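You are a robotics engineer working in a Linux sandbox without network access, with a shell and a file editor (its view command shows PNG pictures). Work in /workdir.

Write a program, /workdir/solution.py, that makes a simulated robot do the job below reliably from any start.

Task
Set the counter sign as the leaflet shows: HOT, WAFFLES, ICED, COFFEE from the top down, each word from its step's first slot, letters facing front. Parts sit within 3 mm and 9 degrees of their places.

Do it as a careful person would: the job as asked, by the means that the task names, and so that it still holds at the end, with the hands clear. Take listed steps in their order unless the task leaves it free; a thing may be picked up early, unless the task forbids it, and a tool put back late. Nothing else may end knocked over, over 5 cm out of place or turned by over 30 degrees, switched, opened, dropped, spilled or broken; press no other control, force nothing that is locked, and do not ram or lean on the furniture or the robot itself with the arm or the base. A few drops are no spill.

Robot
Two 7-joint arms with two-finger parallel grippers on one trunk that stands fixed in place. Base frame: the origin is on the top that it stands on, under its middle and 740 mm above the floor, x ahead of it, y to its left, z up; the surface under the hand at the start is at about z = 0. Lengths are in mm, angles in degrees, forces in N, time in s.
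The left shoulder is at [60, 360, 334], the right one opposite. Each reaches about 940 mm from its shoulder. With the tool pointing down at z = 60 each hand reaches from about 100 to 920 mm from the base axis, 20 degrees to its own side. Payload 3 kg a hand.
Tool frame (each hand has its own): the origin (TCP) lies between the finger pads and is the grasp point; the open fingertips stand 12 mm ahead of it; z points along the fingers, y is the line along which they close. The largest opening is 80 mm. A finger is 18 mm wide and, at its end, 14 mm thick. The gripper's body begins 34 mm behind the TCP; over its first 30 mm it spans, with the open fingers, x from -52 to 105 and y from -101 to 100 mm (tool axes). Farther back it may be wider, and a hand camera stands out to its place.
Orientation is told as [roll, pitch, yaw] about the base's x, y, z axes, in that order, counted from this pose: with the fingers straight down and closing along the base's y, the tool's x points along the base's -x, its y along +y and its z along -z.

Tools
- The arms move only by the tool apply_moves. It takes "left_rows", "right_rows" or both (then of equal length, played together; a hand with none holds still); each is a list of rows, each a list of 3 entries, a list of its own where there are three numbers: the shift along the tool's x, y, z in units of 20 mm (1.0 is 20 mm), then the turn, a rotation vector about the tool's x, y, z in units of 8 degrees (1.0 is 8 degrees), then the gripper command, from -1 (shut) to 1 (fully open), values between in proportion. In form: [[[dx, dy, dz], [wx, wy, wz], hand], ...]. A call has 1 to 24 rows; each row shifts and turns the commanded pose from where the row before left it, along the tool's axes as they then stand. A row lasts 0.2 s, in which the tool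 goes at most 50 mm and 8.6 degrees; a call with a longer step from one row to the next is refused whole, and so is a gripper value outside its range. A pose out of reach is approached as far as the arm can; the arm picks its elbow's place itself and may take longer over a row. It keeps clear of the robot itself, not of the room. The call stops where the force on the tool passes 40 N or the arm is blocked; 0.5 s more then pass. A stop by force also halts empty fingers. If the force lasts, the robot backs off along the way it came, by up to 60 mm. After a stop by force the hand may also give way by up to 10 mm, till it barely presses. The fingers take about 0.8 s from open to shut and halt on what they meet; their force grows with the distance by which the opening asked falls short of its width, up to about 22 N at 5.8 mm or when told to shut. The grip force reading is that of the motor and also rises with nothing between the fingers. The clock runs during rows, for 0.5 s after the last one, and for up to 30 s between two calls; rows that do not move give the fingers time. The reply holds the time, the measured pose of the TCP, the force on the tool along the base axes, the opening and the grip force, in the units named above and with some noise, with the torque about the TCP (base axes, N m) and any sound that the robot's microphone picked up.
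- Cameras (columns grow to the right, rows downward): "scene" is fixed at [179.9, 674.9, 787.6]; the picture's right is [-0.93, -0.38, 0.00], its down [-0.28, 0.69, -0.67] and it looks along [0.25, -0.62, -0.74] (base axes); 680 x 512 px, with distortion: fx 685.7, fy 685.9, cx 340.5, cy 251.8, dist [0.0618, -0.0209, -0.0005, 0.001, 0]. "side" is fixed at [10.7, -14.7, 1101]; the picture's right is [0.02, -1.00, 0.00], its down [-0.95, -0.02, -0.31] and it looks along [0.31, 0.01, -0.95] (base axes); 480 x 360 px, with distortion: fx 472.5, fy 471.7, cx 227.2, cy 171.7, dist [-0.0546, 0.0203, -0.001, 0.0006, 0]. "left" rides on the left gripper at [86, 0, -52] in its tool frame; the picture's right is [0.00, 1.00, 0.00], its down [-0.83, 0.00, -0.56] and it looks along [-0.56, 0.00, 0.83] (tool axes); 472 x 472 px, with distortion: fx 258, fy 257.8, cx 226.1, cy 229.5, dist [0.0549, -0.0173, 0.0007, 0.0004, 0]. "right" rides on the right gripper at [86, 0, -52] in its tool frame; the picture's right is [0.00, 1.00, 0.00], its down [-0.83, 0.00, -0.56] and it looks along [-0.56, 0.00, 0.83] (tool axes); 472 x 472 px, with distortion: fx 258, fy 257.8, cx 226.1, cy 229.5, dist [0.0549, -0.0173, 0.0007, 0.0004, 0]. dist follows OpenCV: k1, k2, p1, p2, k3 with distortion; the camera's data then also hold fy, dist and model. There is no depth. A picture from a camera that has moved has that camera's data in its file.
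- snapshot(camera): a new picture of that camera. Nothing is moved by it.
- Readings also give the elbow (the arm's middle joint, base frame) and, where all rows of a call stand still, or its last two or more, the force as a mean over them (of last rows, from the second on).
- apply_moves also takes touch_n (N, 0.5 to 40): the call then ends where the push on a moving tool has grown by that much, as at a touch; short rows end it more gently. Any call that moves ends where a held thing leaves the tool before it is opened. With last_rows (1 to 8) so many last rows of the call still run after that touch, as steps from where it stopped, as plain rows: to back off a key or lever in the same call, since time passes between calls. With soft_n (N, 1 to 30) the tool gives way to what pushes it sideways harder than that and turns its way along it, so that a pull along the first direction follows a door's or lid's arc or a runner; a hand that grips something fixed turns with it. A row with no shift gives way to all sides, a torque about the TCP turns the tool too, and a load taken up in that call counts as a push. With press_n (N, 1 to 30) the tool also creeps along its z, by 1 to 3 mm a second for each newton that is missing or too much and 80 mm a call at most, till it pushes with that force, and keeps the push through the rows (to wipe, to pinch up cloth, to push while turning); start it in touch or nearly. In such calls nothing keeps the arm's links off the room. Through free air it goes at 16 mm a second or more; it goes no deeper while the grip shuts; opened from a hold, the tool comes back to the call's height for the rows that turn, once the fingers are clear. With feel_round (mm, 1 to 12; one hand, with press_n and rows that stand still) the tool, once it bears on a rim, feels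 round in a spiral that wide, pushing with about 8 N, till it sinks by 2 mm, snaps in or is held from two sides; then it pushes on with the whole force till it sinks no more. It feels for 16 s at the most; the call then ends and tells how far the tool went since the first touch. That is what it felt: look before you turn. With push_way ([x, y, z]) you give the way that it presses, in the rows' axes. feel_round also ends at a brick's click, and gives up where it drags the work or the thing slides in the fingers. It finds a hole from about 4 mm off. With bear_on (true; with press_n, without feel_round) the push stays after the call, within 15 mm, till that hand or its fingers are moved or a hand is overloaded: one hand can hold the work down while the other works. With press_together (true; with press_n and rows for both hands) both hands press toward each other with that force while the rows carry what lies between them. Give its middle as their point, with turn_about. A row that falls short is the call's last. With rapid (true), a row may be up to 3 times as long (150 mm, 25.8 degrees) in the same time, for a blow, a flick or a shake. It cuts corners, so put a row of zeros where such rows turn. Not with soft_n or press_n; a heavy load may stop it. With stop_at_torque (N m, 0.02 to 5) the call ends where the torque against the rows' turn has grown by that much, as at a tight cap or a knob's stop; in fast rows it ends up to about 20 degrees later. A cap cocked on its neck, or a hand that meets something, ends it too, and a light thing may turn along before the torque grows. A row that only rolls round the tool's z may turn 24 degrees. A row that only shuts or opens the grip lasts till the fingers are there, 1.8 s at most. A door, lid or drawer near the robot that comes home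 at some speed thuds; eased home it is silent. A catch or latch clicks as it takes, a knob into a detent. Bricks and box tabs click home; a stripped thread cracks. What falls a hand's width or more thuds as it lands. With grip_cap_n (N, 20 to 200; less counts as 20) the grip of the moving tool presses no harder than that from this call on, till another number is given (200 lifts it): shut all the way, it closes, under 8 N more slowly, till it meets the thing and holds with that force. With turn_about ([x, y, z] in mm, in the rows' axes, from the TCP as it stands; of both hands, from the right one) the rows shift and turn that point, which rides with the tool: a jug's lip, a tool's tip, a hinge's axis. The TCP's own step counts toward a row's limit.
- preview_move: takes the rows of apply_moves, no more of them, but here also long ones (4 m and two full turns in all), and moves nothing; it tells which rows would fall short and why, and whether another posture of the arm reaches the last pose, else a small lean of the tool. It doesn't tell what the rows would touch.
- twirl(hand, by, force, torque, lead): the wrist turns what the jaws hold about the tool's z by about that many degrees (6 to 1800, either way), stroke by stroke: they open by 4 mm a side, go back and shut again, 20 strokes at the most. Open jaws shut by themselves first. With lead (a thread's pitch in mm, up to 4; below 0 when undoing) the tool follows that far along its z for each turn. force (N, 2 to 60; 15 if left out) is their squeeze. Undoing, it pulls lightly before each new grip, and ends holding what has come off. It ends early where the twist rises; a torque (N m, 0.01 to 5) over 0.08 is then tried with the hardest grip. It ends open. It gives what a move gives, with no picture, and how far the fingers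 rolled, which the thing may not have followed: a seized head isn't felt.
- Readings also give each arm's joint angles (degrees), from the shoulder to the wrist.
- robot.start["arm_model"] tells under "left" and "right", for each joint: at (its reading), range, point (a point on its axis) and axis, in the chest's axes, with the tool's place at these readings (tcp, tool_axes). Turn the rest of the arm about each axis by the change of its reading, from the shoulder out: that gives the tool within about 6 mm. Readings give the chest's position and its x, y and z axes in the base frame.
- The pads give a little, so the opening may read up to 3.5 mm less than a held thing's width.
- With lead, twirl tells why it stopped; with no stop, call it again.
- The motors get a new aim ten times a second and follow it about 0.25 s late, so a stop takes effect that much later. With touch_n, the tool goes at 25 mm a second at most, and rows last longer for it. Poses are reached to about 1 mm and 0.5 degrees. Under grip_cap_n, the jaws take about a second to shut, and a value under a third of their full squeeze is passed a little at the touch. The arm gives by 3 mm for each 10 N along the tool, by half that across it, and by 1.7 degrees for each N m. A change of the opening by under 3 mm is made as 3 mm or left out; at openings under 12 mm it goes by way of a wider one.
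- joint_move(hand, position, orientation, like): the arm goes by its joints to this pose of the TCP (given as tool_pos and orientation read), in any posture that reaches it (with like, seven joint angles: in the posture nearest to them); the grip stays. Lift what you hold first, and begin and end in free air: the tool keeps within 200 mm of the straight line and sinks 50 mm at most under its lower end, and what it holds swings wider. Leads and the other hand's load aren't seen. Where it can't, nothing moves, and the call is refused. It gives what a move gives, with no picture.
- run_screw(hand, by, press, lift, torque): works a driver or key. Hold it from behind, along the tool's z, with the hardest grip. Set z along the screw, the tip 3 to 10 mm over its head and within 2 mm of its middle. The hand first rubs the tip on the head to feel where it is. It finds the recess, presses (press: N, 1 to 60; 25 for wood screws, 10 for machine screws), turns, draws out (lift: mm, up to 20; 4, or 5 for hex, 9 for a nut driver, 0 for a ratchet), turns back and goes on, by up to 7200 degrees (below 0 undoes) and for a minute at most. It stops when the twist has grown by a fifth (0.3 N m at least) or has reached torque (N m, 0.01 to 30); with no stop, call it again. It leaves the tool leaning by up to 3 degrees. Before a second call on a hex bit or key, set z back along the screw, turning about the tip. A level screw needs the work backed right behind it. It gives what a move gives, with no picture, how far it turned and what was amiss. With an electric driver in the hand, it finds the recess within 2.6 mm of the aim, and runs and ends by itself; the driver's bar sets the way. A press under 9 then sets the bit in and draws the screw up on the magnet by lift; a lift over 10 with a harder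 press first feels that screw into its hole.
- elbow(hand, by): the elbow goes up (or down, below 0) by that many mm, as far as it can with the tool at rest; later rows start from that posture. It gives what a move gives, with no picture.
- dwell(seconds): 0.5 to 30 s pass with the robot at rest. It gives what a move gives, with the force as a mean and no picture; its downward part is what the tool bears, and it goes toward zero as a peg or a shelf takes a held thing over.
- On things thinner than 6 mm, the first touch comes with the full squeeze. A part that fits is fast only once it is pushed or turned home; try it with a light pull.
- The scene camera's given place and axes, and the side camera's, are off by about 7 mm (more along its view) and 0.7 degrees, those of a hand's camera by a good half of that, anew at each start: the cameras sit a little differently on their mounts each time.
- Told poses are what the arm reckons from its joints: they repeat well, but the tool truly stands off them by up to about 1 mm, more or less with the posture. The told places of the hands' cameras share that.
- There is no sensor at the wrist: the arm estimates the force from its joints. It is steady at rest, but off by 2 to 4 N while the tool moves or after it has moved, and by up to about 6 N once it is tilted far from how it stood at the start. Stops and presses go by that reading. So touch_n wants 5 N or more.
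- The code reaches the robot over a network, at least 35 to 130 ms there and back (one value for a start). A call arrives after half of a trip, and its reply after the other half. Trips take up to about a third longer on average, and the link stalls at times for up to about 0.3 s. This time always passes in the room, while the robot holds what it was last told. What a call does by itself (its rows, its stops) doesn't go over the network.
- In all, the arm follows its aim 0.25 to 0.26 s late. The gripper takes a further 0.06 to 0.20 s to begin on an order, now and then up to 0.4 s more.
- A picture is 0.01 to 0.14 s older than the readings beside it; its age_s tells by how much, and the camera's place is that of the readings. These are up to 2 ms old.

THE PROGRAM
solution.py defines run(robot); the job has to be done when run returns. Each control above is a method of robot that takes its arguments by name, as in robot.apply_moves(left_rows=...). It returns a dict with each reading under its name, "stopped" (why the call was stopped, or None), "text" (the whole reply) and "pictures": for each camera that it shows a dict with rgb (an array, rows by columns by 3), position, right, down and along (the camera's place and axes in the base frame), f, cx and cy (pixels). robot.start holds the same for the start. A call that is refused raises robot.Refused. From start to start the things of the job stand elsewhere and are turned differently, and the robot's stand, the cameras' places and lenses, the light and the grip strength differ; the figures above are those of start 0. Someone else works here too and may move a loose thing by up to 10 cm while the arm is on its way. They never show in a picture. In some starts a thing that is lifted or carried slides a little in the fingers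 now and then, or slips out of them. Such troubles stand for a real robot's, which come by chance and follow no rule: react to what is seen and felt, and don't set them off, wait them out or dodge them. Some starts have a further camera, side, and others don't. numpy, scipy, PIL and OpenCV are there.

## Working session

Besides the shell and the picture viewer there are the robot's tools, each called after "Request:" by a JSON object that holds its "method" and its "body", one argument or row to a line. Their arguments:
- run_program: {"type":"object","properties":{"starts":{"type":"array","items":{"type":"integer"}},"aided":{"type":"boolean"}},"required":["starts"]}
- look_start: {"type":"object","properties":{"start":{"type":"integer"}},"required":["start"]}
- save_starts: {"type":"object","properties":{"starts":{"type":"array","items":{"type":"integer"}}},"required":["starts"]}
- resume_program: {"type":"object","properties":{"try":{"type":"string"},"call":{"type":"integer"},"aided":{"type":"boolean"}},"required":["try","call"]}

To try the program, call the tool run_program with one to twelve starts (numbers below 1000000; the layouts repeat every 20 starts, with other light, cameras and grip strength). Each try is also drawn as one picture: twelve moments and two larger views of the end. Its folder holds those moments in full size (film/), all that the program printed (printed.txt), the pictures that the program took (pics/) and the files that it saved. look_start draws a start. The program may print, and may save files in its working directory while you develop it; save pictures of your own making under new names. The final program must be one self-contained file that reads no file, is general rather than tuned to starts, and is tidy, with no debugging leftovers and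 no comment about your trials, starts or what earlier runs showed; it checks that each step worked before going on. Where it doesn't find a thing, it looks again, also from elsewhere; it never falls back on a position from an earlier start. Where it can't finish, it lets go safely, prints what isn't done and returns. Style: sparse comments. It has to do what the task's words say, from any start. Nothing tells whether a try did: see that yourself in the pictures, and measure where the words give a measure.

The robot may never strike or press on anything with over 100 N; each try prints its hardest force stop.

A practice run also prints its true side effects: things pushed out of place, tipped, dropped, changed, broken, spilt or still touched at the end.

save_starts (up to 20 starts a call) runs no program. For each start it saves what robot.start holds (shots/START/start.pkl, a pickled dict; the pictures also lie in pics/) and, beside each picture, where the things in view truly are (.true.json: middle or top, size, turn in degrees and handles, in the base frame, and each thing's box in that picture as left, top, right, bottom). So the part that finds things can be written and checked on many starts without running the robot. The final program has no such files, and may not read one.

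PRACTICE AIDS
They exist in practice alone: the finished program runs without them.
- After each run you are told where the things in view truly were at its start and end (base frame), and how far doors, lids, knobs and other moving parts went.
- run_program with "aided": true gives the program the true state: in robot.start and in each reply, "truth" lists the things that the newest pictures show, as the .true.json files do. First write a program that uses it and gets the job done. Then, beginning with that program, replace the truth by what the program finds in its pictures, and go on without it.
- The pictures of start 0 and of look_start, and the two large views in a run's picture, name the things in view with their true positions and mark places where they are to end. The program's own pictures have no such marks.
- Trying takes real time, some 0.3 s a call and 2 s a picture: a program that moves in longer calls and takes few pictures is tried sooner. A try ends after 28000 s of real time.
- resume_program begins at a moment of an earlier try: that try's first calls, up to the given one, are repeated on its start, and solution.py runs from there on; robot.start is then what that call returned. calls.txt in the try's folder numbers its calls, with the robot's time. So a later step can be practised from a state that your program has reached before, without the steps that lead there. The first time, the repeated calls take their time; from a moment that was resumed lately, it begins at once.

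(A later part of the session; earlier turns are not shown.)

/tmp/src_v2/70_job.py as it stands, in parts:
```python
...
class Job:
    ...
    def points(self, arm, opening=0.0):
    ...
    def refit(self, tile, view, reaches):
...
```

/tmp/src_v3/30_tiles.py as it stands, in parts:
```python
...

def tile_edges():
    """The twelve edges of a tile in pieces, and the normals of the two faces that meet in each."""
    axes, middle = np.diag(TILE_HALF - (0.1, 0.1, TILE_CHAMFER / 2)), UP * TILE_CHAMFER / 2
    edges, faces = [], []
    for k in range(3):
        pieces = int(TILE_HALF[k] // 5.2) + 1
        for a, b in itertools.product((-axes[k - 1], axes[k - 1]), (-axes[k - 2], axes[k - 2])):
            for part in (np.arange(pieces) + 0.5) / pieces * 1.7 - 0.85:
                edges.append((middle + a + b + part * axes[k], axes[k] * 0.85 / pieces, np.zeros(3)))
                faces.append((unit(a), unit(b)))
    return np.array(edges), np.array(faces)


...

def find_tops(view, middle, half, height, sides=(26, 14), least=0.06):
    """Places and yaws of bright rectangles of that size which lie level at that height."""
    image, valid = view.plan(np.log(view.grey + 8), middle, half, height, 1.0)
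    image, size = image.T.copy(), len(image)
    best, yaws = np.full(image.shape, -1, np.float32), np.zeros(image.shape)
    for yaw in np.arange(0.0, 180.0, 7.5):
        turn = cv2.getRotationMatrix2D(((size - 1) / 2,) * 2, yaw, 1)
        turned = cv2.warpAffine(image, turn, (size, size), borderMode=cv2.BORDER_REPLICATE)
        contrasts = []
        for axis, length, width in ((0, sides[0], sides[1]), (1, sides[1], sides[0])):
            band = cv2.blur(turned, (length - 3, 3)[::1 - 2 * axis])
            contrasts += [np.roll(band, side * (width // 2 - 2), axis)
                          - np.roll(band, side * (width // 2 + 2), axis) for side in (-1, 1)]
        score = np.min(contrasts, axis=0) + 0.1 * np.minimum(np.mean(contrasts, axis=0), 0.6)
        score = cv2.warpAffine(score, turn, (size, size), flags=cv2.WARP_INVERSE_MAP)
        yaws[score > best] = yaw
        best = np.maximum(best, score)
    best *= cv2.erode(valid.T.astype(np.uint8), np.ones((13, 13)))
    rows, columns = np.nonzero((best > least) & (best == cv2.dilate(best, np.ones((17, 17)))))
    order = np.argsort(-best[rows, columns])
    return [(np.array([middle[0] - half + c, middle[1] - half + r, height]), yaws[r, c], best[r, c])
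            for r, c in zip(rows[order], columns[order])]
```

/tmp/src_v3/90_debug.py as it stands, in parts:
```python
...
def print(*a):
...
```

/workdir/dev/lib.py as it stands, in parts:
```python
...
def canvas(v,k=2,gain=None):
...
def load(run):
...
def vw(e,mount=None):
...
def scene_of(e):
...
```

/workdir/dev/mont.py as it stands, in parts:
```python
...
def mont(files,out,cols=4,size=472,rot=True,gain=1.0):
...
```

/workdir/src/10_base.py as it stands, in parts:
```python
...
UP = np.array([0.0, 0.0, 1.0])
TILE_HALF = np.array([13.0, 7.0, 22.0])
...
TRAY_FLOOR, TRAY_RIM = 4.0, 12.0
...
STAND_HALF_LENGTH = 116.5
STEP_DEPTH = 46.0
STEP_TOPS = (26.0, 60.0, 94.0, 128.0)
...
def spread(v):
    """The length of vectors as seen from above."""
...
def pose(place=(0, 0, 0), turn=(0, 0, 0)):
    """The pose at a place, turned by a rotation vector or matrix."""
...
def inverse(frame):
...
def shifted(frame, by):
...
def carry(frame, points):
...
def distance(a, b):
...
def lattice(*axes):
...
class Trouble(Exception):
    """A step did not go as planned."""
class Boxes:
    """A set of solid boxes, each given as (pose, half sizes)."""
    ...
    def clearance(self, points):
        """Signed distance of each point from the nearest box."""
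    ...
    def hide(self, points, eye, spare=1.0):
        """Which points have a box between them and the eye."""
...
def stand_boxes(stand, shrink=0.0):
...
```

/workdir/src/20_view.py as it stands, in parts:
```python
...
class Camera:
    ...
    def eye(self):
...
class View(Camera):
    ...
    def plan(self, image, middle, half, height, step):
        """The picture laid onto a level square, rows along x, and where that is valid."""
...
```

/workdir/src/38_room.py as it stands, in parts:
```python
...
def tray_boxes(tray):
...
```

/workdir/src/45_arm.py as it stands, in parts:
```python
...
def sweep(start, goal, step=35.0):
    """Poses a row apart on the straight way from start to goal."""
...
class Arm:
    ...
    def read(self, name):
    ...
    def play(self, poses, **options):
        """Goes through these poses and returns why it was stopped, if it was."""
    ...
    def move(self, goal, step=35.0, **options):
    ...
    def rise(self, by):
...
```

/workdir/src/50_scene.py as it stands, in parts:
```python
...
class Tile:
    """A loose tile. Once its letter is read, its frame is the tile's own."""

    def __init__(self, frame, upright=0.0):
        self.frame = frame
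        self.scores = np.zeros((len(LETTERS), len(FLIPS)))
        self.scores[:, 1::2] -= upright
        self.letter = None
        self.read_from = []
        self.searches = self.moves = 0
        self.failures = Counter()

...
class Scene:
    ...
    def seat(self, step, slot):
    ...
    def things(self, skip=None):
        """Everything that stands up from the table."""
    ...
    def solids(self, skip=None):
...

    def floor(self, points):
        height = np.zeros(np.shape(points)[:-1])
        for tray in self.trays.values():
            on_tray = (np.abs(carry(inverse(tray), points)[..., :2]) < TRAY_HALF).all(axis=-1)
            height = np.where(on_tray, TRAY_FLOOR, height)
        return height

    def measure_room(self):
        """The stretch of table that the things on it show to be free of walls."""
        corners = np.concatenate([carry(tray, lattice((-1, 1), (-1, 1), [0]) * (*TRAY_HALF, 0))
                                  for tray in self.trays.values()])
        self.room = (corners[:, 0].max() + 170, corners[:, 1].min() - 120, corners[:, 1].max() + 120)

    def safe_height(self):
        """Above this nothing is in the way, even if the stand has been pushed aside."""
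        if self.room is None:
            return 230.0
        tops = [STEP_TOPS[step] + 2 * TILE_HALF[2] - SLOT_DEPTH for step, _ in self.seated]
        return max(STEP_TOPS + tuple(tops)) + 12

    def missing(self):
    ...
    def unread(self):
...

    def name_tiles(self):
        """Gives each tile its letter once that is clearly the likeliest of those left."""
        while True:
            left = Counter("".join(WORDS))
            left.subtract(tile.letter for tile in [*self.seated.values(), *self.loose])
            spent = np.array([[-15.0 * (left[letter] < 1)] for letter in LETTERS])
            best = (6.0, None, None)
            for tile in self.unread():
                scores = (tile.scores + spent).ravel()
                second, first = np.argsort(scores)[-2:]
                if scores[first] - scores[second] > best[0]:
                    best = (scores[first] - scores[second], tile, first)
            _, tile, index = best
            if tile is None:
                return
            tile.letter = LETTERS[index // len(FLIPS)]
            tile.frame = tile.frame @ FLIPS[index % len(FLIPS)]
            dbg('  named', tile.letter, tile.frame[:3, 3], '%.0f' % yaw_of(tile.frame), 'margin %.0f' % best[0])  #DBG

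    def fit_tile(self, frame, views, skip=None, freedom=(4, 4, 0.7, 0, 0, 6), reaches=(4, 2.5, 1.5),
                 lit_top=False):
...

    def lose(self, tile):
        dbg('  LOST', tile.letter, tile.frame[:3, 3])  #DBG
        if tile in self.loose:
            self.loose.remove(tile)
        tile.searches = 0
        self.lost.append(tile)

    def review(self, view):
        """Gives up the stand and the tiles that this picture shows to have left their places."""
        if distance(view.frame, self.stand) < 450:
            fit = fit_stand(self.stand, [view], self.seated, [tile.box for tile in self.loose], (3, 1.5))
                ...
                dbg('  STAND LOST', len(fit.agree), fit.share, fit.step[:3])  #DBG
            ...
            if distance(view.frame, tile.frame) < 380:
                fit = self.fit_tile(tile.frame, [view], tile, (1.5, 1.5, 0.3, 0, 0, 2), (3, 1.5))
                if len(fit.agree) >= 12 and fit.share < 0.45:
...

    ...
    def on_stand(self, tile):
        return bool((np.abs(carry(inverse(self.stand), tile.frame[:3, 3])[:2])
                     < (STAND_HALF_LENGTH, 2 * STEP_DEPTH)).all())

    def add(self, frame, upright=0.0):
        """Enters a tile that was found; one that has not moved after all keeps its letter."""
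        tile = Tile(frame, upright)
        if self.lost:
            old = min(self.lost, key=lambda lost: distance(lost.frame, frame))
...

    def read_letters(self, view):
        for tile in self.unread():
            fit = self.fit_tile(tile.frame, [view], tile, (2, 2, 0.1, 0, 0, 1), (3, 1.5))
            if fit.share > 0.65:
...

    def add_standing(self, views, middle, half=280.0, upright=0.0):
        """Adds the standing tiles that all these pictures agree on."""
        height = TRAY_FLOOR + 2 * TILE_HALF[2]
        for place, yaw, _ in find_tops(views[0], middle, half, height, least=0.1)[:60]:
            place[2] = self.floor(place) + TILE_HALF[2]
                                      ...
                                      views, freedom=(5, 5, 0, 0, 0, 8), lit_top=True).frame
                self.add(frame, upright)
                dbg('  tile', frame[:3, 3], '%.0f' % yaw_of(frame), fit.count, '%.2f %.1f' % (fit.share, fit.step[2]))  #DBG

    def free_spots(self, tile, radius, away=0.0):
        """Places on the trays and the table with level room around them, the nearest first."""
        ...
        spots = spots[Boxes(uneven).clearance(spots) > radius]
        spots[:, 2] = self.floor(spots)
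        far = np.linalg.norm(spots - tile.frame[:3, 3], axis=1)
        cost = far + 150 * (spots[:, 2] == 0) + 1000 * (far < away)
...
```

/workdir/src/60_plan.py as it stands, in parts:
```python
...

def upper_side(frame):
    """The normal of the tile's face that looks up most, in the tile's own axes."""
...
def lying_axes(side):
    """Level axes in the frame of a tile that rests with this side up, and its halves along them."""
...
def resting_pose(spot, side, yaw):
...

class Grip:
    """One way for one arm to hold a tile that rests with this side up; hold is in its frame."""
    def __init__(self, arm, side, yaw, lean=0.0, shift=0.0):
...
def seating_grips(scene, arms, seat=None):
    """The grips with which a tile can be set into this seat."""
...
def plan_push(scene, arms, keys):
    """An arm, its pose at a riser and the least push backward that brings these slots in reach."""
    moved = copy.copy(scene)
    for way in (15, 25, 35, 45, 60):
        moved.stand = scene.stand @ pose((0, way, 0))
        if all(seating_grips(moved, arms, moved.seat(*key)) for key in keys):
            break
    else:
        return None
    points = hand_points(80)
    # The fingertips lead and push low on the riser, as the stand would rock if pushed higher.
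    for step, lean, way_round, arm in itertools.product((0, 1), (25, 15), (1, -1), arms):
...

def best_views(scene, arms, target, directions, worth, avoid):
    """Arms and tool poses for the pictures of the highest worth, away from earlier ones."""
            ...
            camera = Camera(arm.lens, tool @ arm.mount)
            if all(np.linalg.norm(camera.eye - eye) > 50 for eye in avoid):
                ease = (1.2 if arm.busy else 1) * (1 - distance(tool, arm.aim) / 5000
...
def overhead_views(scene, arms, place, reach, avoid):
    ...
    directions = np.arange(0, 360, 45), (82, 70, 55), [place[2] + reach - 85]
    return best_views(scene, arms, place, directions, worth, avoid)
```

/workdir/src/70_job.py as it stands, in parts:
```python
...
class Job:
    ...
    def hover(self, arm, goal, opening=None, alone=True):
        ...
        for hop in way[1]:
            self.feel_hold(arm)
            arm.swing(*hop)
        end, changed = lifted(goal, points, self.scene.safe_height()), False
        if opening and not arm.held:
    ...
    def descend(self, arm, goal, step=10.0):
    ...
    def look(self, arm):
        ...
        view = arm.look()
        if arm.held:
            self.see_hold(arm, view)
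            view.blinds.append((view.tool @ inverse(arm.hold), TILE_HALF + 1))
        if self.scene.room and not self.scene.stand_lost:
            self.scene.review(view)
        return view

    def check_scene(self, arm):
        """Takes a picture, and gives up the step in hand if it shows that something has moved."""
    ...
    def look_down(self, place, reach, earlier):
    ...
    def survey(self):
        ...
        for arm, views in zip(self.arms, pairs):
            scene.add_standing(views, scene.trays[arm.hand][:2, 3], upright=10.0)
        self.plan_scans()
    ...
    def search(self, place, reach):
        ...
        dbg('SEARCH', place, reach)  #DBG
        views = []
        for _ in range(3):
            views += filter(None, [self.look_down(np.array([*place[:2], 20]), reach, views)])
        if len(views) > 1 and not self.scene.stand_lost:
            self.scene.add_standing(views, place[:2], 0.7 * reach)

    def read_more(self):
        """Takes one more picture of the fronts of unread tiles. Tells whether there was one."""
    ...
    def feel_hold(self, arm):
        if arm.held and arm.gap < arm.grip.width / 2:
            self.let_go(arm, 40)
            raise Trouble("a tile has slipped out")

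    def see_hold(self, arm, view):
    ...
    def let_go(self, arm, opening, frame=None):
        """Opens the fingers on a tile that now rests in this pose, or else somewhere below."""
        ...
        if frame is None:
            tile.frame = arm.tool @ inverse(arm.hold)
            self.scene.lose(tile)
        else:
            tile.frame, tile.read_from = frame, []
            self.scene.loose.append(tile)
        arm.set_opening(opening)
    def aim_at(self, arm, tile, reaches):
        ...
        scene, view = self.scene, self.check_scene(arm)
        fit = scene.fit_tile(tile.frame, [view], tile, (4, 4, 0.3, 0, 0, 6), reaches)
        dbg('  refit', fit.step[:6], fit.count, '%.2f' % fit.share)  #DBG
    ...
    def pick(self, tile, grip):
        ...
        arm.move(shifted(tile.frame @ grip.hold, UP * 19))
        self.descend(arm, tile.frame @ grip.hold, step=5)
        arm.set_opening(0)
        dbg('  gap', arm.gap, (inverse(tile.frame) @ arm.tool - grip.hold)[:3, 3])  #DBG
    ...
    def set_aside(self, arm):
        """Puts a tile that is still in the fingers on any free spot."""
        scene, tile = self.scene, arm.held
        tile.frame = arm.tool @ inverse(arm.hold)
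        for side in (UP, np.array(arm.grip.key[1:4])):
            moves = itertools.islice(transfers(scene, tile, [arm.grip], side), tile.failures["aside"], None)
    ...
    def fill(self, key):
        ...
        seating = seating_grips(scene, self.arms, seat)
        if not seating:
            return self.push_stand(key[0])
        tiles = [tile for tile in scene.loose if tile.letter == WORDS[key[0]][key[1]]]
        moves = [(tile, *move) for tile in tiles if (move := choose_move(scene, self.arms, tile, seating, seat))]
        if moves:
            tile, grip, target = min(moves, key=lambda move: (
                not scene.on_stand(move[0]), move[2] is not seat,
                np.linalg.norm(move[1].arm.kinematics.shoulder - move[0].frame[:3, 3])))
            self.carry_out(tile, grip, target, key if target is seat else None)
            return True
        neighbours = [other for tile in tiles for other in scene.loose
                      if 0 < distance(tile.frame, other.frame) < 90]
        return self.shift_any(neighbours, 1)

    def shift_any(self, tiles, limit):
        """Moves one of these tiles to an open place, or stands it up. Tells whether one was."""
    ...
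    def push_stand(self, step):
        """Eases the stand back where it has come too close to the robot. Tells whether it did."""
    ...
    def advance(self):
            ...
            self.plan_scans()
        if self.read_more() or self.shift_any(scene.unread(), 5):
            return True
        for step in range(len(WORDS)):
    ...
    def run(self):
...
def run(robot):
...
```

View /workdir/view/a.png

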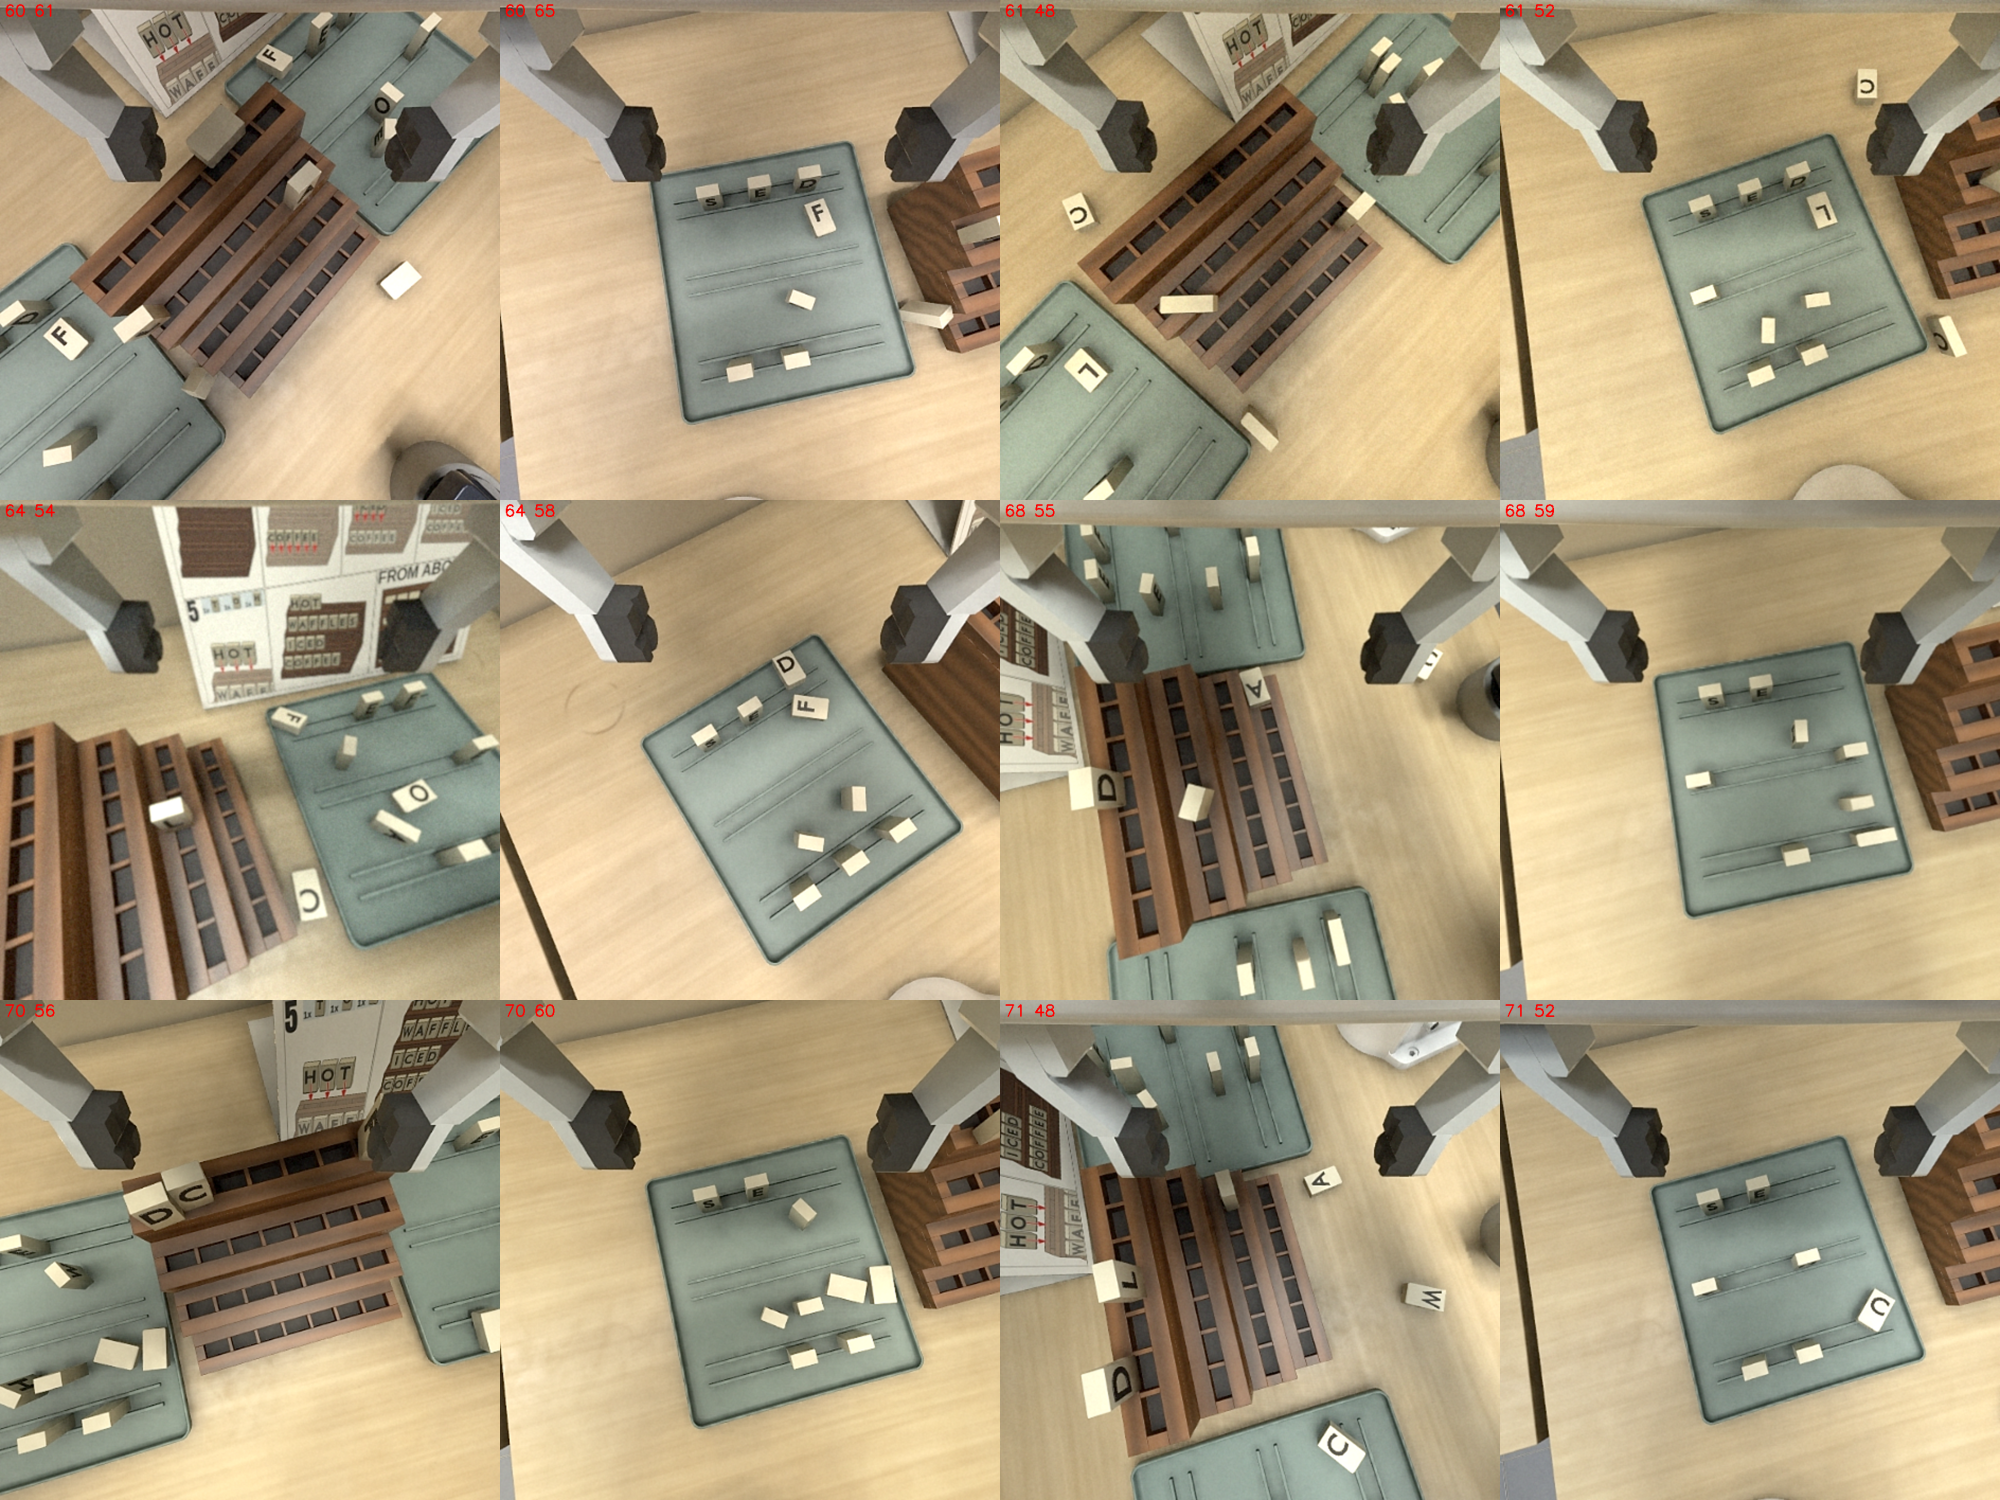

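```bash
cd /workdir; sed -i 's#runs/\$1\*#/workdir/runs/$1*#' lg; cat > dev/t_fall.py <<'E'
from lib import *
import sys
def groups(run):
    L=load(run); out=[]; cur=[]
    txt=open(sorted(glob.glob(f'/workdir/runs/{run}*'))[-1]+'/out.txt').read().split('\n')
    place=None
    for l in txt:
        if 'DROP' in l or 'FINAL' in l or '  gap' in l[:13]:
            if place is not None and cur: out.append((place,cur[:3]))
            cur=[]; place=np.array(l.split('[')[1].strip(']').split(),float) if 'DROP' in l else None
        elif '[view' in l and place is not None:
            i=int(l.split('view')[1].strip(' ]'))
            if L[i]['gap']>70: cur.append(i)
    return L,out
def test(run,verbose=True):
    L,G=groups(run); stats=Counter(); rep=[]
    for place,idx in G:
        e=L[idx[-1]]; s=scene_of(e); views=[vw(L[i]) for i in idx]
        n0=len(s.loose); s.missing=lambda:5; t0=time.time()
        s.add_fallen(views,place[:2],200.)
        dt=time.time()-t0; found=s.loose[n0:]
        T={}
        for i in idx:
            for t in L[i]['truth']:
                if 'tile' in t['name']: T[tuple(t['centre'])]=t
        want=[t for t in T.values() if np.abs(np.array(t['centre'][:2])-place[:2]).max()<170 and all(np.linalg.norm(k.frame[:3,3]-t['centre'])>4 for k in s.loose[:n0])]
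        line=[]; used=set()
        for t in want:
            d=[np.linalg.norm(k.frame[:3,3]-t['centre']) for k in found]
            if d and min(d)<8:
                k=found[int(np.argmin(d))]; used.add(id(k)); tilt=np.degrees(np.arccos(abs(k.frame[2,2])))
                tt=t.get('tilt',0); tt=min(tt,180-tt)
                good=min(d)<3 and abs(tilt-tt)<6; stats['ok' if good else 'rough']+=1
                if not good: line.append('rough %s d%.1f tilt %.0f/%d'%(t['centre'],min(d),tilt,tt))
            else:
                stats['miss']+=1; line.append('MISS %s t%s'%(t['centre'],t.get('tilt')))
        for k in found:
            if id(k) not in used and not any(np.linalg.norm(k.frame[:3,3]-t['centre'])<8 for t in T.values()): stats['extra']+=1; line.append('extra %s'%k.frame[:3,3].round())
        if line: rep.append('%s %s %s %.1fs '%(run[-2:],idx,place[:2].round(),dt)+'; '.join(line))
    return stats,rep
if __name__=='__main__':
    import multiprocessing as mp
    dbg=lambda *a:None
    import lib; lib.dbg=dbg
    with mp.Pool(6) as p: R=p.map(test,[f'023_start{s}' for s in (60,61,64,68,70,71)])
    for st,rep in R:
        for l in rep: print(l)
    print(sum((r[0] for r in R),Counter()))
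E
nproc; python3 - <<'E'
def sub(f,a,b):
    s=open(f).read(); assert s.count(a)==1,(f,a,s.count(a)); open(f,'w').write(s.replace(a,b))
f='/workdir/src/30_tiles.py'
sub(f,'''def find_tops(view, middle, half, height, sides=(26, 14), least=0.06):
    """Places and yaws of bright rectangles of that size which lie level at that height."""
    image, valid = view.plan(np.log(view.grey + 8), middle, half, height, 1.0)
''','''def find_tops(view, shade, middle, half, height, sides=(26, 14), least=0.1):
    """Places and yaws of bright rectangles of that size which lie level at that height."""
    image, valid = view.plan(np.log(shade + 8), middle, half, height, 1.0)
''')
f='/workdir/src/50_scene.py'
sub(f,"find_tops(views[0], middle, half, height, least=0.1)","find_tops(views[0], views[0].grey, middle, half, height)")
sub(f,'''    def free_spots(''','''    def seeds(self, view, middle, half):
        """Rough poses of unknown tiles in this picture, with any side up, on the table or a step."""
        known, seeds = Boxes(self.things()), []
        areas = [(2.0, middle, half)] + [(top, self.stand[:2, 3], 150.0) for top in STEP_TOPS]
        for side, (ground, centre, span) in itertools.product(np.eye(3), areas):
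            sizes = 2 * lying_axes(side)[1]
            tops = find_tops(view, view.rgb[..., 2], centre, span, ground + sizes[2], sizes[:2].astype(int), 0.03)
            for top, yaw, score in tops[:40]:
                frame = resting_pose(top - UP * sizes[2], side, yaw)
                borne = ground < 5 or known.clearance(top[None] - UP * (sizes[2] + 3))[0] < 8
                if borne and known.clearance(frame[None, :3, 3])[0] > 3 and not known.hide(top[None], view.eye, 0)[0]:
                    seeds.append((score, frame))
        return sorted(seeds, key=lambda seed: -seed[0])[:25]

    def add_fallen(self, views, middle, half):
        """Adds tiles in any pose that all these pictures agree on, the clearest first."""
        fits = []
        for _, frame in [seed for view in views for seed in self.seeds(view, middle, half)]:
            fit = self.fit_tile(frame, views, freedom=(5, 5, 5, 8, 8, 8), reaches=(5, 3))
            if fit.share > 0.45:
                fits.append(self.fit_tile(fit.frame, views, freedom=(3, 3, 3, 8, 8, 8), reaches=(3, 2, 1.5)))
        for fit in sorted(fits, key=lambda fit: -fit.support * fit.share):
            free = self.solids().clearance(carry(fit.frame, lattice((-8, 8), [0], (-16, 0, 16)))).min()
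            if self.missing() and fit.share > 0.75 and fit.count >= 20 and free > 2:
                dbg('  fallen', fit.frame[:3, 3], fit.frame[2, :3], fit.count, '%.2f %.1f' % (fit.share, fit.support))  #DBG
                self.add(fit.frame)

    def free_spots(''')
s=open('/workdir/src/60_plan.py').read()
a=s.index('def upper_side'); b=s.index('class Grip')
part=s[a:b]; open('/workdir/src/60_plan.py','w').write(s[:a]+s[b:])
sub('/workdir/src/30_tiles.py','def tile_edges():',part+'def tile_edges():')
E
cd dev; time python3 t_fall.py 2>&1 | cut -c1-250 | tail -50
```

```text
2
60 [18, 19, 20] [ 468. -252.] 30.4s rough [489.0, -253.0, 15.0] d1.7 tilt 89/81
60 [33, 34, 35] [332.  65.] 38.1s MISS [265.0, 96.0, 29.0] t34
60 [38, 39, 40] [ 468. -373.] 30.6s rough [489.0, -253.0, 15.0] d0.4 tilt 89/81
60 [43, 44, 45] [369. 190.] 37.9s rough [405.0, 172.0, 11.0] d1.0 tilt 83/90
60 [53, 54, 55] [386. -49.] 17.0s MISS [265.0, 96.0, 29.0] t34
61 [33, 34, 35] [465. 311.] 37.5s rough [419.0, 288.0, 11.0] d2.7 tilt 83/90
64 [23, 24, 25] [355. 310.] 32.1s rough [447.0, 285.0, 14.0] d2.5 tilt 79/86
64 [38, 39, 40] [ 265. -279.] 36.4s extra [ 332. -215.   13.]
64 [51, 52, 53] [ 461. -153.] 26.0s rough [304.0, -172.0, 17.0] d1.7 tilt 82/90; extra [ 332. -214.   12.]; extra [276. -53.   5.]
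68 [27, 28, 29] [436.   8.] 29.8s MISS [300.0, -90.0, 33.0] t90
68 [37, 38, 39] [353. -56.] 33.5s MISS [436.0, 7.0, 150.0] t0
68 [42, 43, 44] [329. 135.] 40.3s rough [326.0, 216.0, 26.0] d3.8 tilt 6/0
70 [28, 29, 30] [355. 149.] 32.7s rough [319.0, 122.0, 11.0] d3.1 tilt 84/90; rough [325.0, 163.0, 11.0] d3.6 tilt 87/90
70 [33] [434.  33.] 12.5s MISS [268.0, 177.0, 26.0] t0; MISS [319.0, 122.0, 11.0] t90; MISS [434.0, 33.0, 150.0] t0; MISS [325.0, 163.0, 11.0] t90; extra [334. 158.  20.]
70 [36, 37, 38] [ 268. -253.] 34.2s rough [244.0, -253.0, 14.0] d2.5 tilt 90/81
70 [48, 49, 50] [ 441. -123.] 28.3s MISS [432.0, 23.0, 150.0] t0; MISS [441.0, -124.0, 150.0] t0
70 [53, 54, 55] [421. 193.] 23.2s rough [319.0, 122.0, 11.0] d1.7 tilt 83/90; MISS [432.0, 23.0, 150.0] t0; MISS [423.0, 49.0, 150.0] t0
71 [27] [450.  24.] 8.8s rough [342.0, -122.0, 82.0] d4.2 tilt 2/0; MISS [448.0, 22.0, 150.0] t0
71 [30, 31, 32] [323. -32.] 36.4s MISS [448.0, 22.0, 150.0] t0
71 [47] [431. -44.] 11.9s MISS [342.0, -122.0, 82.0] t0; MISS [448.0, 22.0, 150.0] t0; MISS [431.0, -44.0, 150.0] t0
Counter({'ok': 70, 'miss': 17, 'rough': 12, 'extra': 4})
real	4m9.901s
user	7m39.902s
sys	0m11.072s
```

```bash
cd /workdir; grep -A14 "DROP" runs/023_start70/out.txt | awk '$1>205 && $1<235' | cut -c1-150; cd dev; python3 - <<'E'
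from lib import *
ims=[]
for s,idx in ((70,(48,49,50)),(60,(33,34,35)),(68,(27,28,29)),(64,(51,52,53))):
    L=load(f'023_start{s}')
    for i in idx:
        e=L[i]; v=vw(e); im=cv2.rotate(canvas(v,2),cv2.ROTATE_180); cv2.putText(im,f'{s} {i} {v.eye.round()}',(8,30),0,1,(0,0,255),2); ims.append(im)
mont(ims,'/workdir/view/a.png',6,330,rot=False)
E
```

```text
 216.4 DROP C [434.31  33.09 191.1 ]
 217.8     mv rows r [434.  33. 191.] [ 0.09 -0.19 -0.2 ] gap 29.7
 217.8   LOST C [434.36  32.88 165.83]
 218.8     mv rows r [434.  33. 191.] [ 0.07 -0.14 -0.25] gap 39.6
 222.2     mv joint r [538.  75. 215.] [ 0.22 -0.36  0.3 ] gap 39.6
 223.3     mv rows r [538.  75. 215.] [ 0.12 -0.46  0.1 ] gap 79.8
 223.3   [view 33]
 228.7     mv joint r [496.  39. 248.] [-0.13 -0.71  0.35] gap 79.8
 230.6     mv joint r [450.   0. 270.] [ 0.1  0.  -0.1] gap 79.8
 232.0     mv joint r [ 527. -159.  408.] [-0.01 -0.66  0.62] gap 79.8
 233.5     mv joint r [ 500. -330.  540.] [ 0.  -0.4 -0.3] gap 79.8
```

View /workdir/view/a.png

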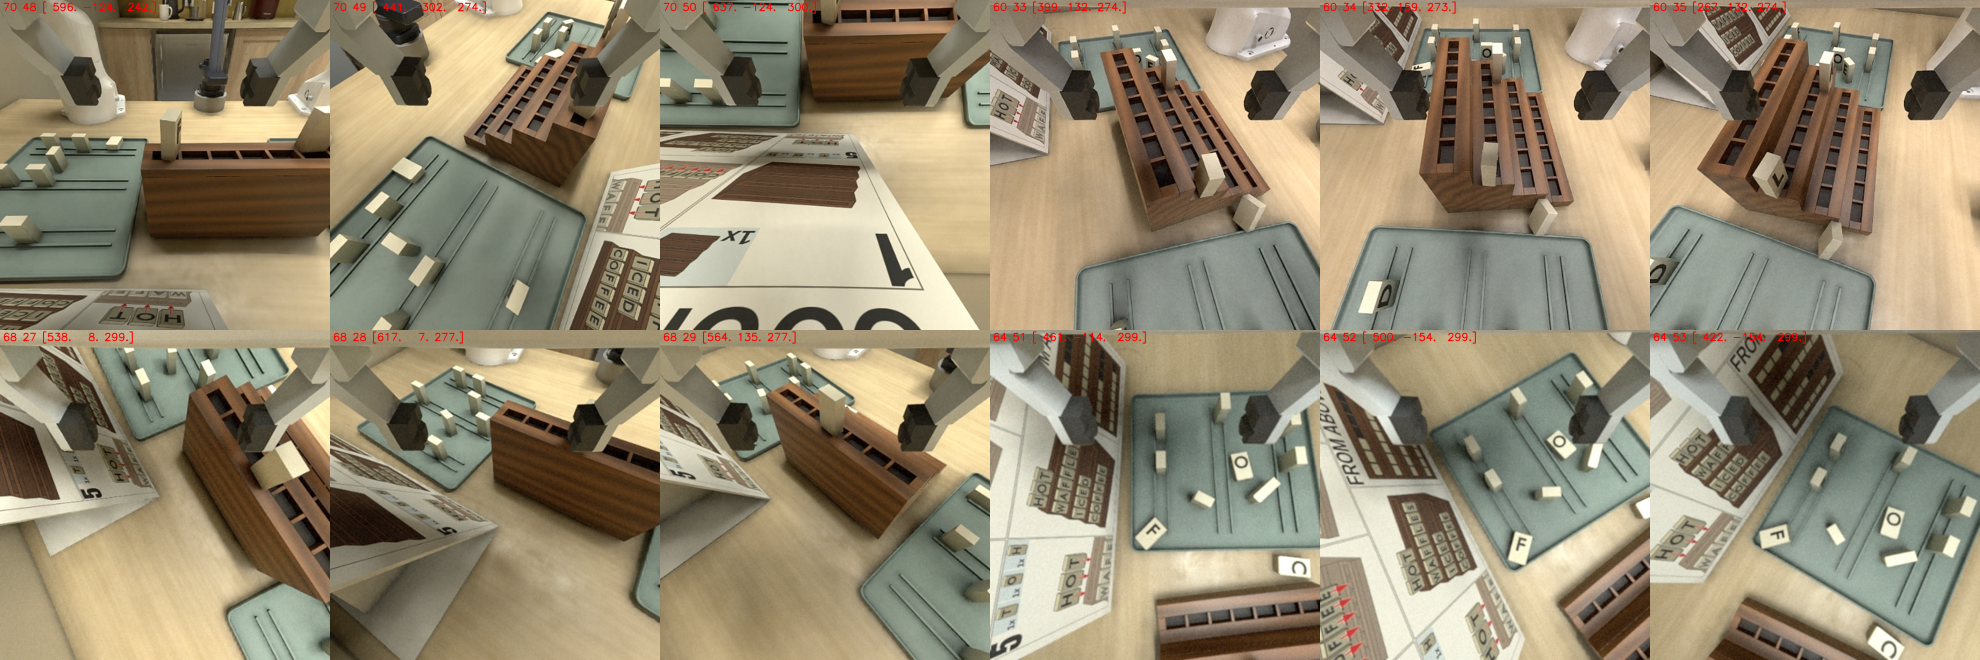

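```bash
cd /workdir; python3 - <<'E'
def sub(f,a,b,n=1):
    f='/workdir/src/'+f; s=open(f).read(); assert s.count(a)==n,(f,a,s.count(a)); open(f,'w').write(s.replace(a,b))
def between(f,a,b,new):
    f='/workdir/src/'+f; s=open(f).read(); i=s.index(a); j=s.index(b,i); open(f,'w').write(s[:i]+new+s[j:])
f='50_scene.py'
sub(f,'''    def __init__(self, frame, upright=0.0):
        self.frame = frame
''','''    def __init__(self, frame, upright=0.0, askew=False):
        self.frame, self.askew = frame, askew
''')
between(f,'    def floor(','    def measure_room','''    def floor(self, points):
        """The height of the table, tray or step under these points."""
        height = np.zeros(np.shape(points)[:-1])
        plates = [tray_boxes(tray)[0] for tray in self.trays.values()] + stand_boxes(self.stand)
        for frame, half in plates:
            over = (np.abs(carry(inverse(frame), points)[..., :2]) < half[:2]).all(axis=-1)
            height = np.where(over, frame[2, 3] + half[2], height)
        return height

''')
sub(f,'''        tops = [STEP_TOPS[step] + 2''','''        if self.missing() or any(map(self.on_stand, self.loose)):
            return STEP_TOPS[-1] + 2 * TILE_HALF[2] + 12
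        tops = [STEP_TOPS[step] + 2''')
sub(f,'''    def lose(self, tile):''','''    def refit(self, tile, view, play, reaches=(3, 1.5)):
        loose = 4 * tile.askew
        return self.fit_tile(tile.frame, [view], tile, (play, play, 0.3 + loose / 2, loose, loose, 1.5 * play), reaches)

    def lose(self, tile):''')
sub(f,"self.fit_tile(tile.frame, [view], tile, (1.5, 1.5, 0.3, 0, 0, 2), (3, 1.5))","self.refit(tile, view, 1.5)")
sub(f,"self.fit_tile(tile.frame, [view], tile, (2, 2, 0.1, 0, 0, 1), (3, 1.5))","self.refit(tile, view, 1.5)")
sub(f,'''    def add(self, frame, upright=0.0):
        """Enters a tile that was found; one that has not moved after all keeps its letter."""
        tile = Tile(frame, upright)
''','''    def add(self, tile):
        """Enters a tile that was found; one that has not moved after all keeps its letter."""
        frame = tile.frame
''')
sub(f,"self.add(frame, upright)","self.add(Tile(frame, upright=10.0))")
sub(f,"def add_standing(self, views, middle, half=280.0, upright=0.0):","def add_standing(self, views, middle, half=280.0):")
sub(f,'''        return bool((np.abs(carry(inverse(self.stand), tile.frame[:3, 3])[:2])
                     < (STAND_HALF_LENGTH, 2 * STEP_DEPTH)).all())''','''        return bool(self.floor(tile.frame[:3, 3]) > TRAY_FLOOR)''')
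between(f,'    def seeds(','    def free_spots','''    def seeds(self, view, middle, half):
        """Rough poses of unknown tiles in this picture, with any side up, on the table or a step."""
        known, seeds, areas = Boxes(self.things()), [], [(0.0, middle, half)]
        if spread(self.stand[:2, 3] - middle) < half + 120:
            areas += [(frame[2, 3] * 2, frame[:2, 3], 150.0) for frame, _ in stand_boxes(self.stand)]
        for side, (ground, centre, span) in itertools.product(np.eye(3), areas):
            sizes = np.rint(2 * lying_axes(side)[1]).astype(int)
            for top, yaw, score in find_tops(view, view.rgb[..., 2], centre, span, ground + sizes[2] + 2, sizes, 0.03)[:40]:
                near = self.floor(top + lattice((-12, 0, 12), (-12, 0, 12), [0]))
                frame = resting_pose(np.r_[top[:2], ground or min(near[4], TRAY_FLOOR)], side, yaw)
                if (np.abs(near - ground).min() < 5 and known.clearance(frame[None, :3, 3])[0] > 3
                        and not known.hide(top[None], view.eye, 0)[0]):
                    seeds.append((score, frame))
        return [frame for _, frame in sorted(seeds, key=lambda seed: -seed[0])[:20]]

    def add_fallen(self, views, middle, half):
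        """Adds tiles in any pose that all these pictures agree on, the clearest first."""
        finds = []
        for seed in [seed for view in views for seed in self.seeds(view, middle, half)]:
            for tilt, bonus in ((0, 1.15), (8, 1.0)):
                freedom = (5, 5, 0.5 + tilt / 2, tilt, tilt, 8)
                fit = self.fit_tile(seed, views, None, freedom, (5, 3))
                if fit.share > 0.45:
                    fit = self.fit_tile(fit.frame, views, None, freedom, (3, 2, 1.5))
                    finds.append((fit.support * fit.share * bonus, fit, tilt > 0))
        for _, fit, askew in sorted(finds, key=lambda find: -find[0]):
            core = carry(fit.frame, lattice((-8, 0, 8), [0], (-16, 0, 16)))
            if self.missing() and fit.share > 0.75 and fit.count >= 20 and self.solids().clearance(core).min() > 2:
                dbg('  fallen', fit.frame[:3, 3], fit.frame[2, :3], askew, fit.count, '%.2f %.1f' % (fit.share, fit.support))  #DBG
                self.add(Tile(fit.frame, askew=askew))

''')
sub(f,'''        spots[:, 2] = self.floor(spots)
''','''        spots[:, 2] = self.floor(spots)
''')
f='70_job.py'
sub(f,"scene.trays[arm.hand][:2, 3], upright=10.0)","scene.trays[arm.hand][:2, 3])")
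sub(f,"fit = scene.fit_tile(tile.frame, [view], tile, (4, 4, 0.3, 0, 0, 6), reaches)","fit = scene.refit(tile, view, 4, reaches)")
sub(f,'''        views = []
        for _ in range(3):
            views += filter(None, [self.look_down(np.array([*place[:2], 20]), reach, views)])
        if len(views) > 1 and not self.scene.stand_lost:
            self.scene.add_standing(views, place[:2], 0.7 * reach)
''','''        place, views = np.array([*place[:2], 0.0]), []
        place[2] = self.scene.floor(place + lattice((-30, 30), (-30, 30), [0])).max() + 15
        for _ in range(3):
            views += filter(None, [self.look_down(place, reach, views)])
        if len(views) > 1 and not self.scene.stand_lost:
            self.scene.add_fallen(views, place[:2], 0.7 * reach)
''')
sub(f,'''        if arm.held and arm.gap < arm.grip.width / 2:
            self.let_go(arm, 40)
            raise Trouble("a tile has slipped out")
''','''        if arm.held:
            frame = arm.tool @ inverse(arm.hold)
            if arm.gap < arm.grip.width / 2:
                arm.held.frame = shifted(frame, (arm.held.frame - frame)[:3, 3] / 2)
                self.let_go(arm, 40)
                raise Trouble("a tile has slipped out")
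            arm.held.frame = frame
''')
sub(f,'''            tile.frame = arm.tool @ inverse(arm.hold)
            self.scene.lose(tile)
        else:
            tile.frame, tile.read_from = frame, []
''','''            self.scene.lose(tile)
        else:
            tile.frame, tile.askew, tile.read_from = frame, False, []
''')
sub(f,'''        scene, tile = self.scene, arm.held
        tile.frame = arm.tool @ inverse(arm.hold)
''','''        self.feel_hold(arm)
        scene, tile = self.scene, arm.held
''')
sub(f,'''        self.descend(arm, tile.frame @ grip.hold, step=5)
''','''        if arm.play(sweep(arm.aim, tile.frame @ grip.hold, step=5), touch_n=10):
            if distance(arm.tool, tile.frame @ grip.hold) > 5:
                raise Trouble("the fingers met something on their way down")
            arm.rise(1)
''')
sub(f,'''        if not seating:
            return self.push_stand(key[0])
''','''        if not seating:
            return self.shift_any(scene.loose_near([seat], 130), 3) or self.push_stand(key[0])
''')
sub(f,'''        neighbours = [other for tile in tiles for other in scene.loose
                      if 0 < distance(tile.frame, other.frame) < 90]
        return self.shift_any(neighbours, 1)
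''','''        return self.shift_any(scene.loose_near([tile.frame for tile in tiles], 130), 1)
''')
sub(f,'''            tile, grip, target = min(moves, key=lambda move: (
                not scene.on_stand(move[0]), move[2] is not seat,
                np.linalg.norm(''','''            tile, grip, target = min(moves, key=lambda move: (
                move[2] is not seat, -move[0].moves,
                np.linalg.norm(''')
sub(f,'''        if self.read_more() or self.shift_any(scene.unread(), 5):
''','''        if (self.shift_any(list(filter(scene.on_stand, scene.loose)), 7)
                or self.read_more() or self.shift_any(scene.unread(), 5)):
''')
sub('50_scene.py','''    def name_tiles(self):''','''    def loose_near(self, frames, reach):
        """The loose tiles round these places, the nearest first."""
        gaps = {tile: min((distance(tile.frame, frame) for frame in frames), default=0) for tile in self.loose}
        return sorted((tile for tile in gaps if 0 < gaps[tile] < reach), key=gaps.get)

    def name_tiles(self):''')
f='60_plan.py'
sub(f,'''    moved = copy.copy(scene)
    for way in (15, 25, 35, 45, 60):
        moved.stand = scene.stand @ pose((0, way, 0))
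        if all(seating_grips(moved, arms, moved.seat(*key)) for key in keys):
            break
    else:
        return None
''','''    moved = copy.copy(scene)
    moved.loose, moved.lost = [], []
    for way in (0, 15, 25, 35, 45, 60, None):
        moved.stand = scene.stand @ pose((0, way or 0, 0))
        if all(seating_grips(moved, arms, moved.seat(*key)) for key in keys):
            break
    if not way:
        return None
''')
sub(f,"def best_views(scene, arms, target, directions, worth, avoid):","def best_views(scene, arms, target, directions, worth, avoid, apart=50):")
sub(f,"np.linalg.norm(camera.eye - eye) > 50","np.linalg.norm(camera.eye - eye) > apart")
sub(f,"    return best_views(scene, arms, place, directions, worth, avoid)","    return best_views(scene, arms, place, directions, worth, avoid, 0.3 * reach)")
E
grep -n "def missing" -A2 src/50_scene.py; grep -n "safe_height" src/*.py | wc -l; ./build.sh
```

```text
71:    def missing(self):
72-        return sum(map(len, WORDS)) - len(self.seated) - len(self.loose)
73-
7
1933 solution.py
```

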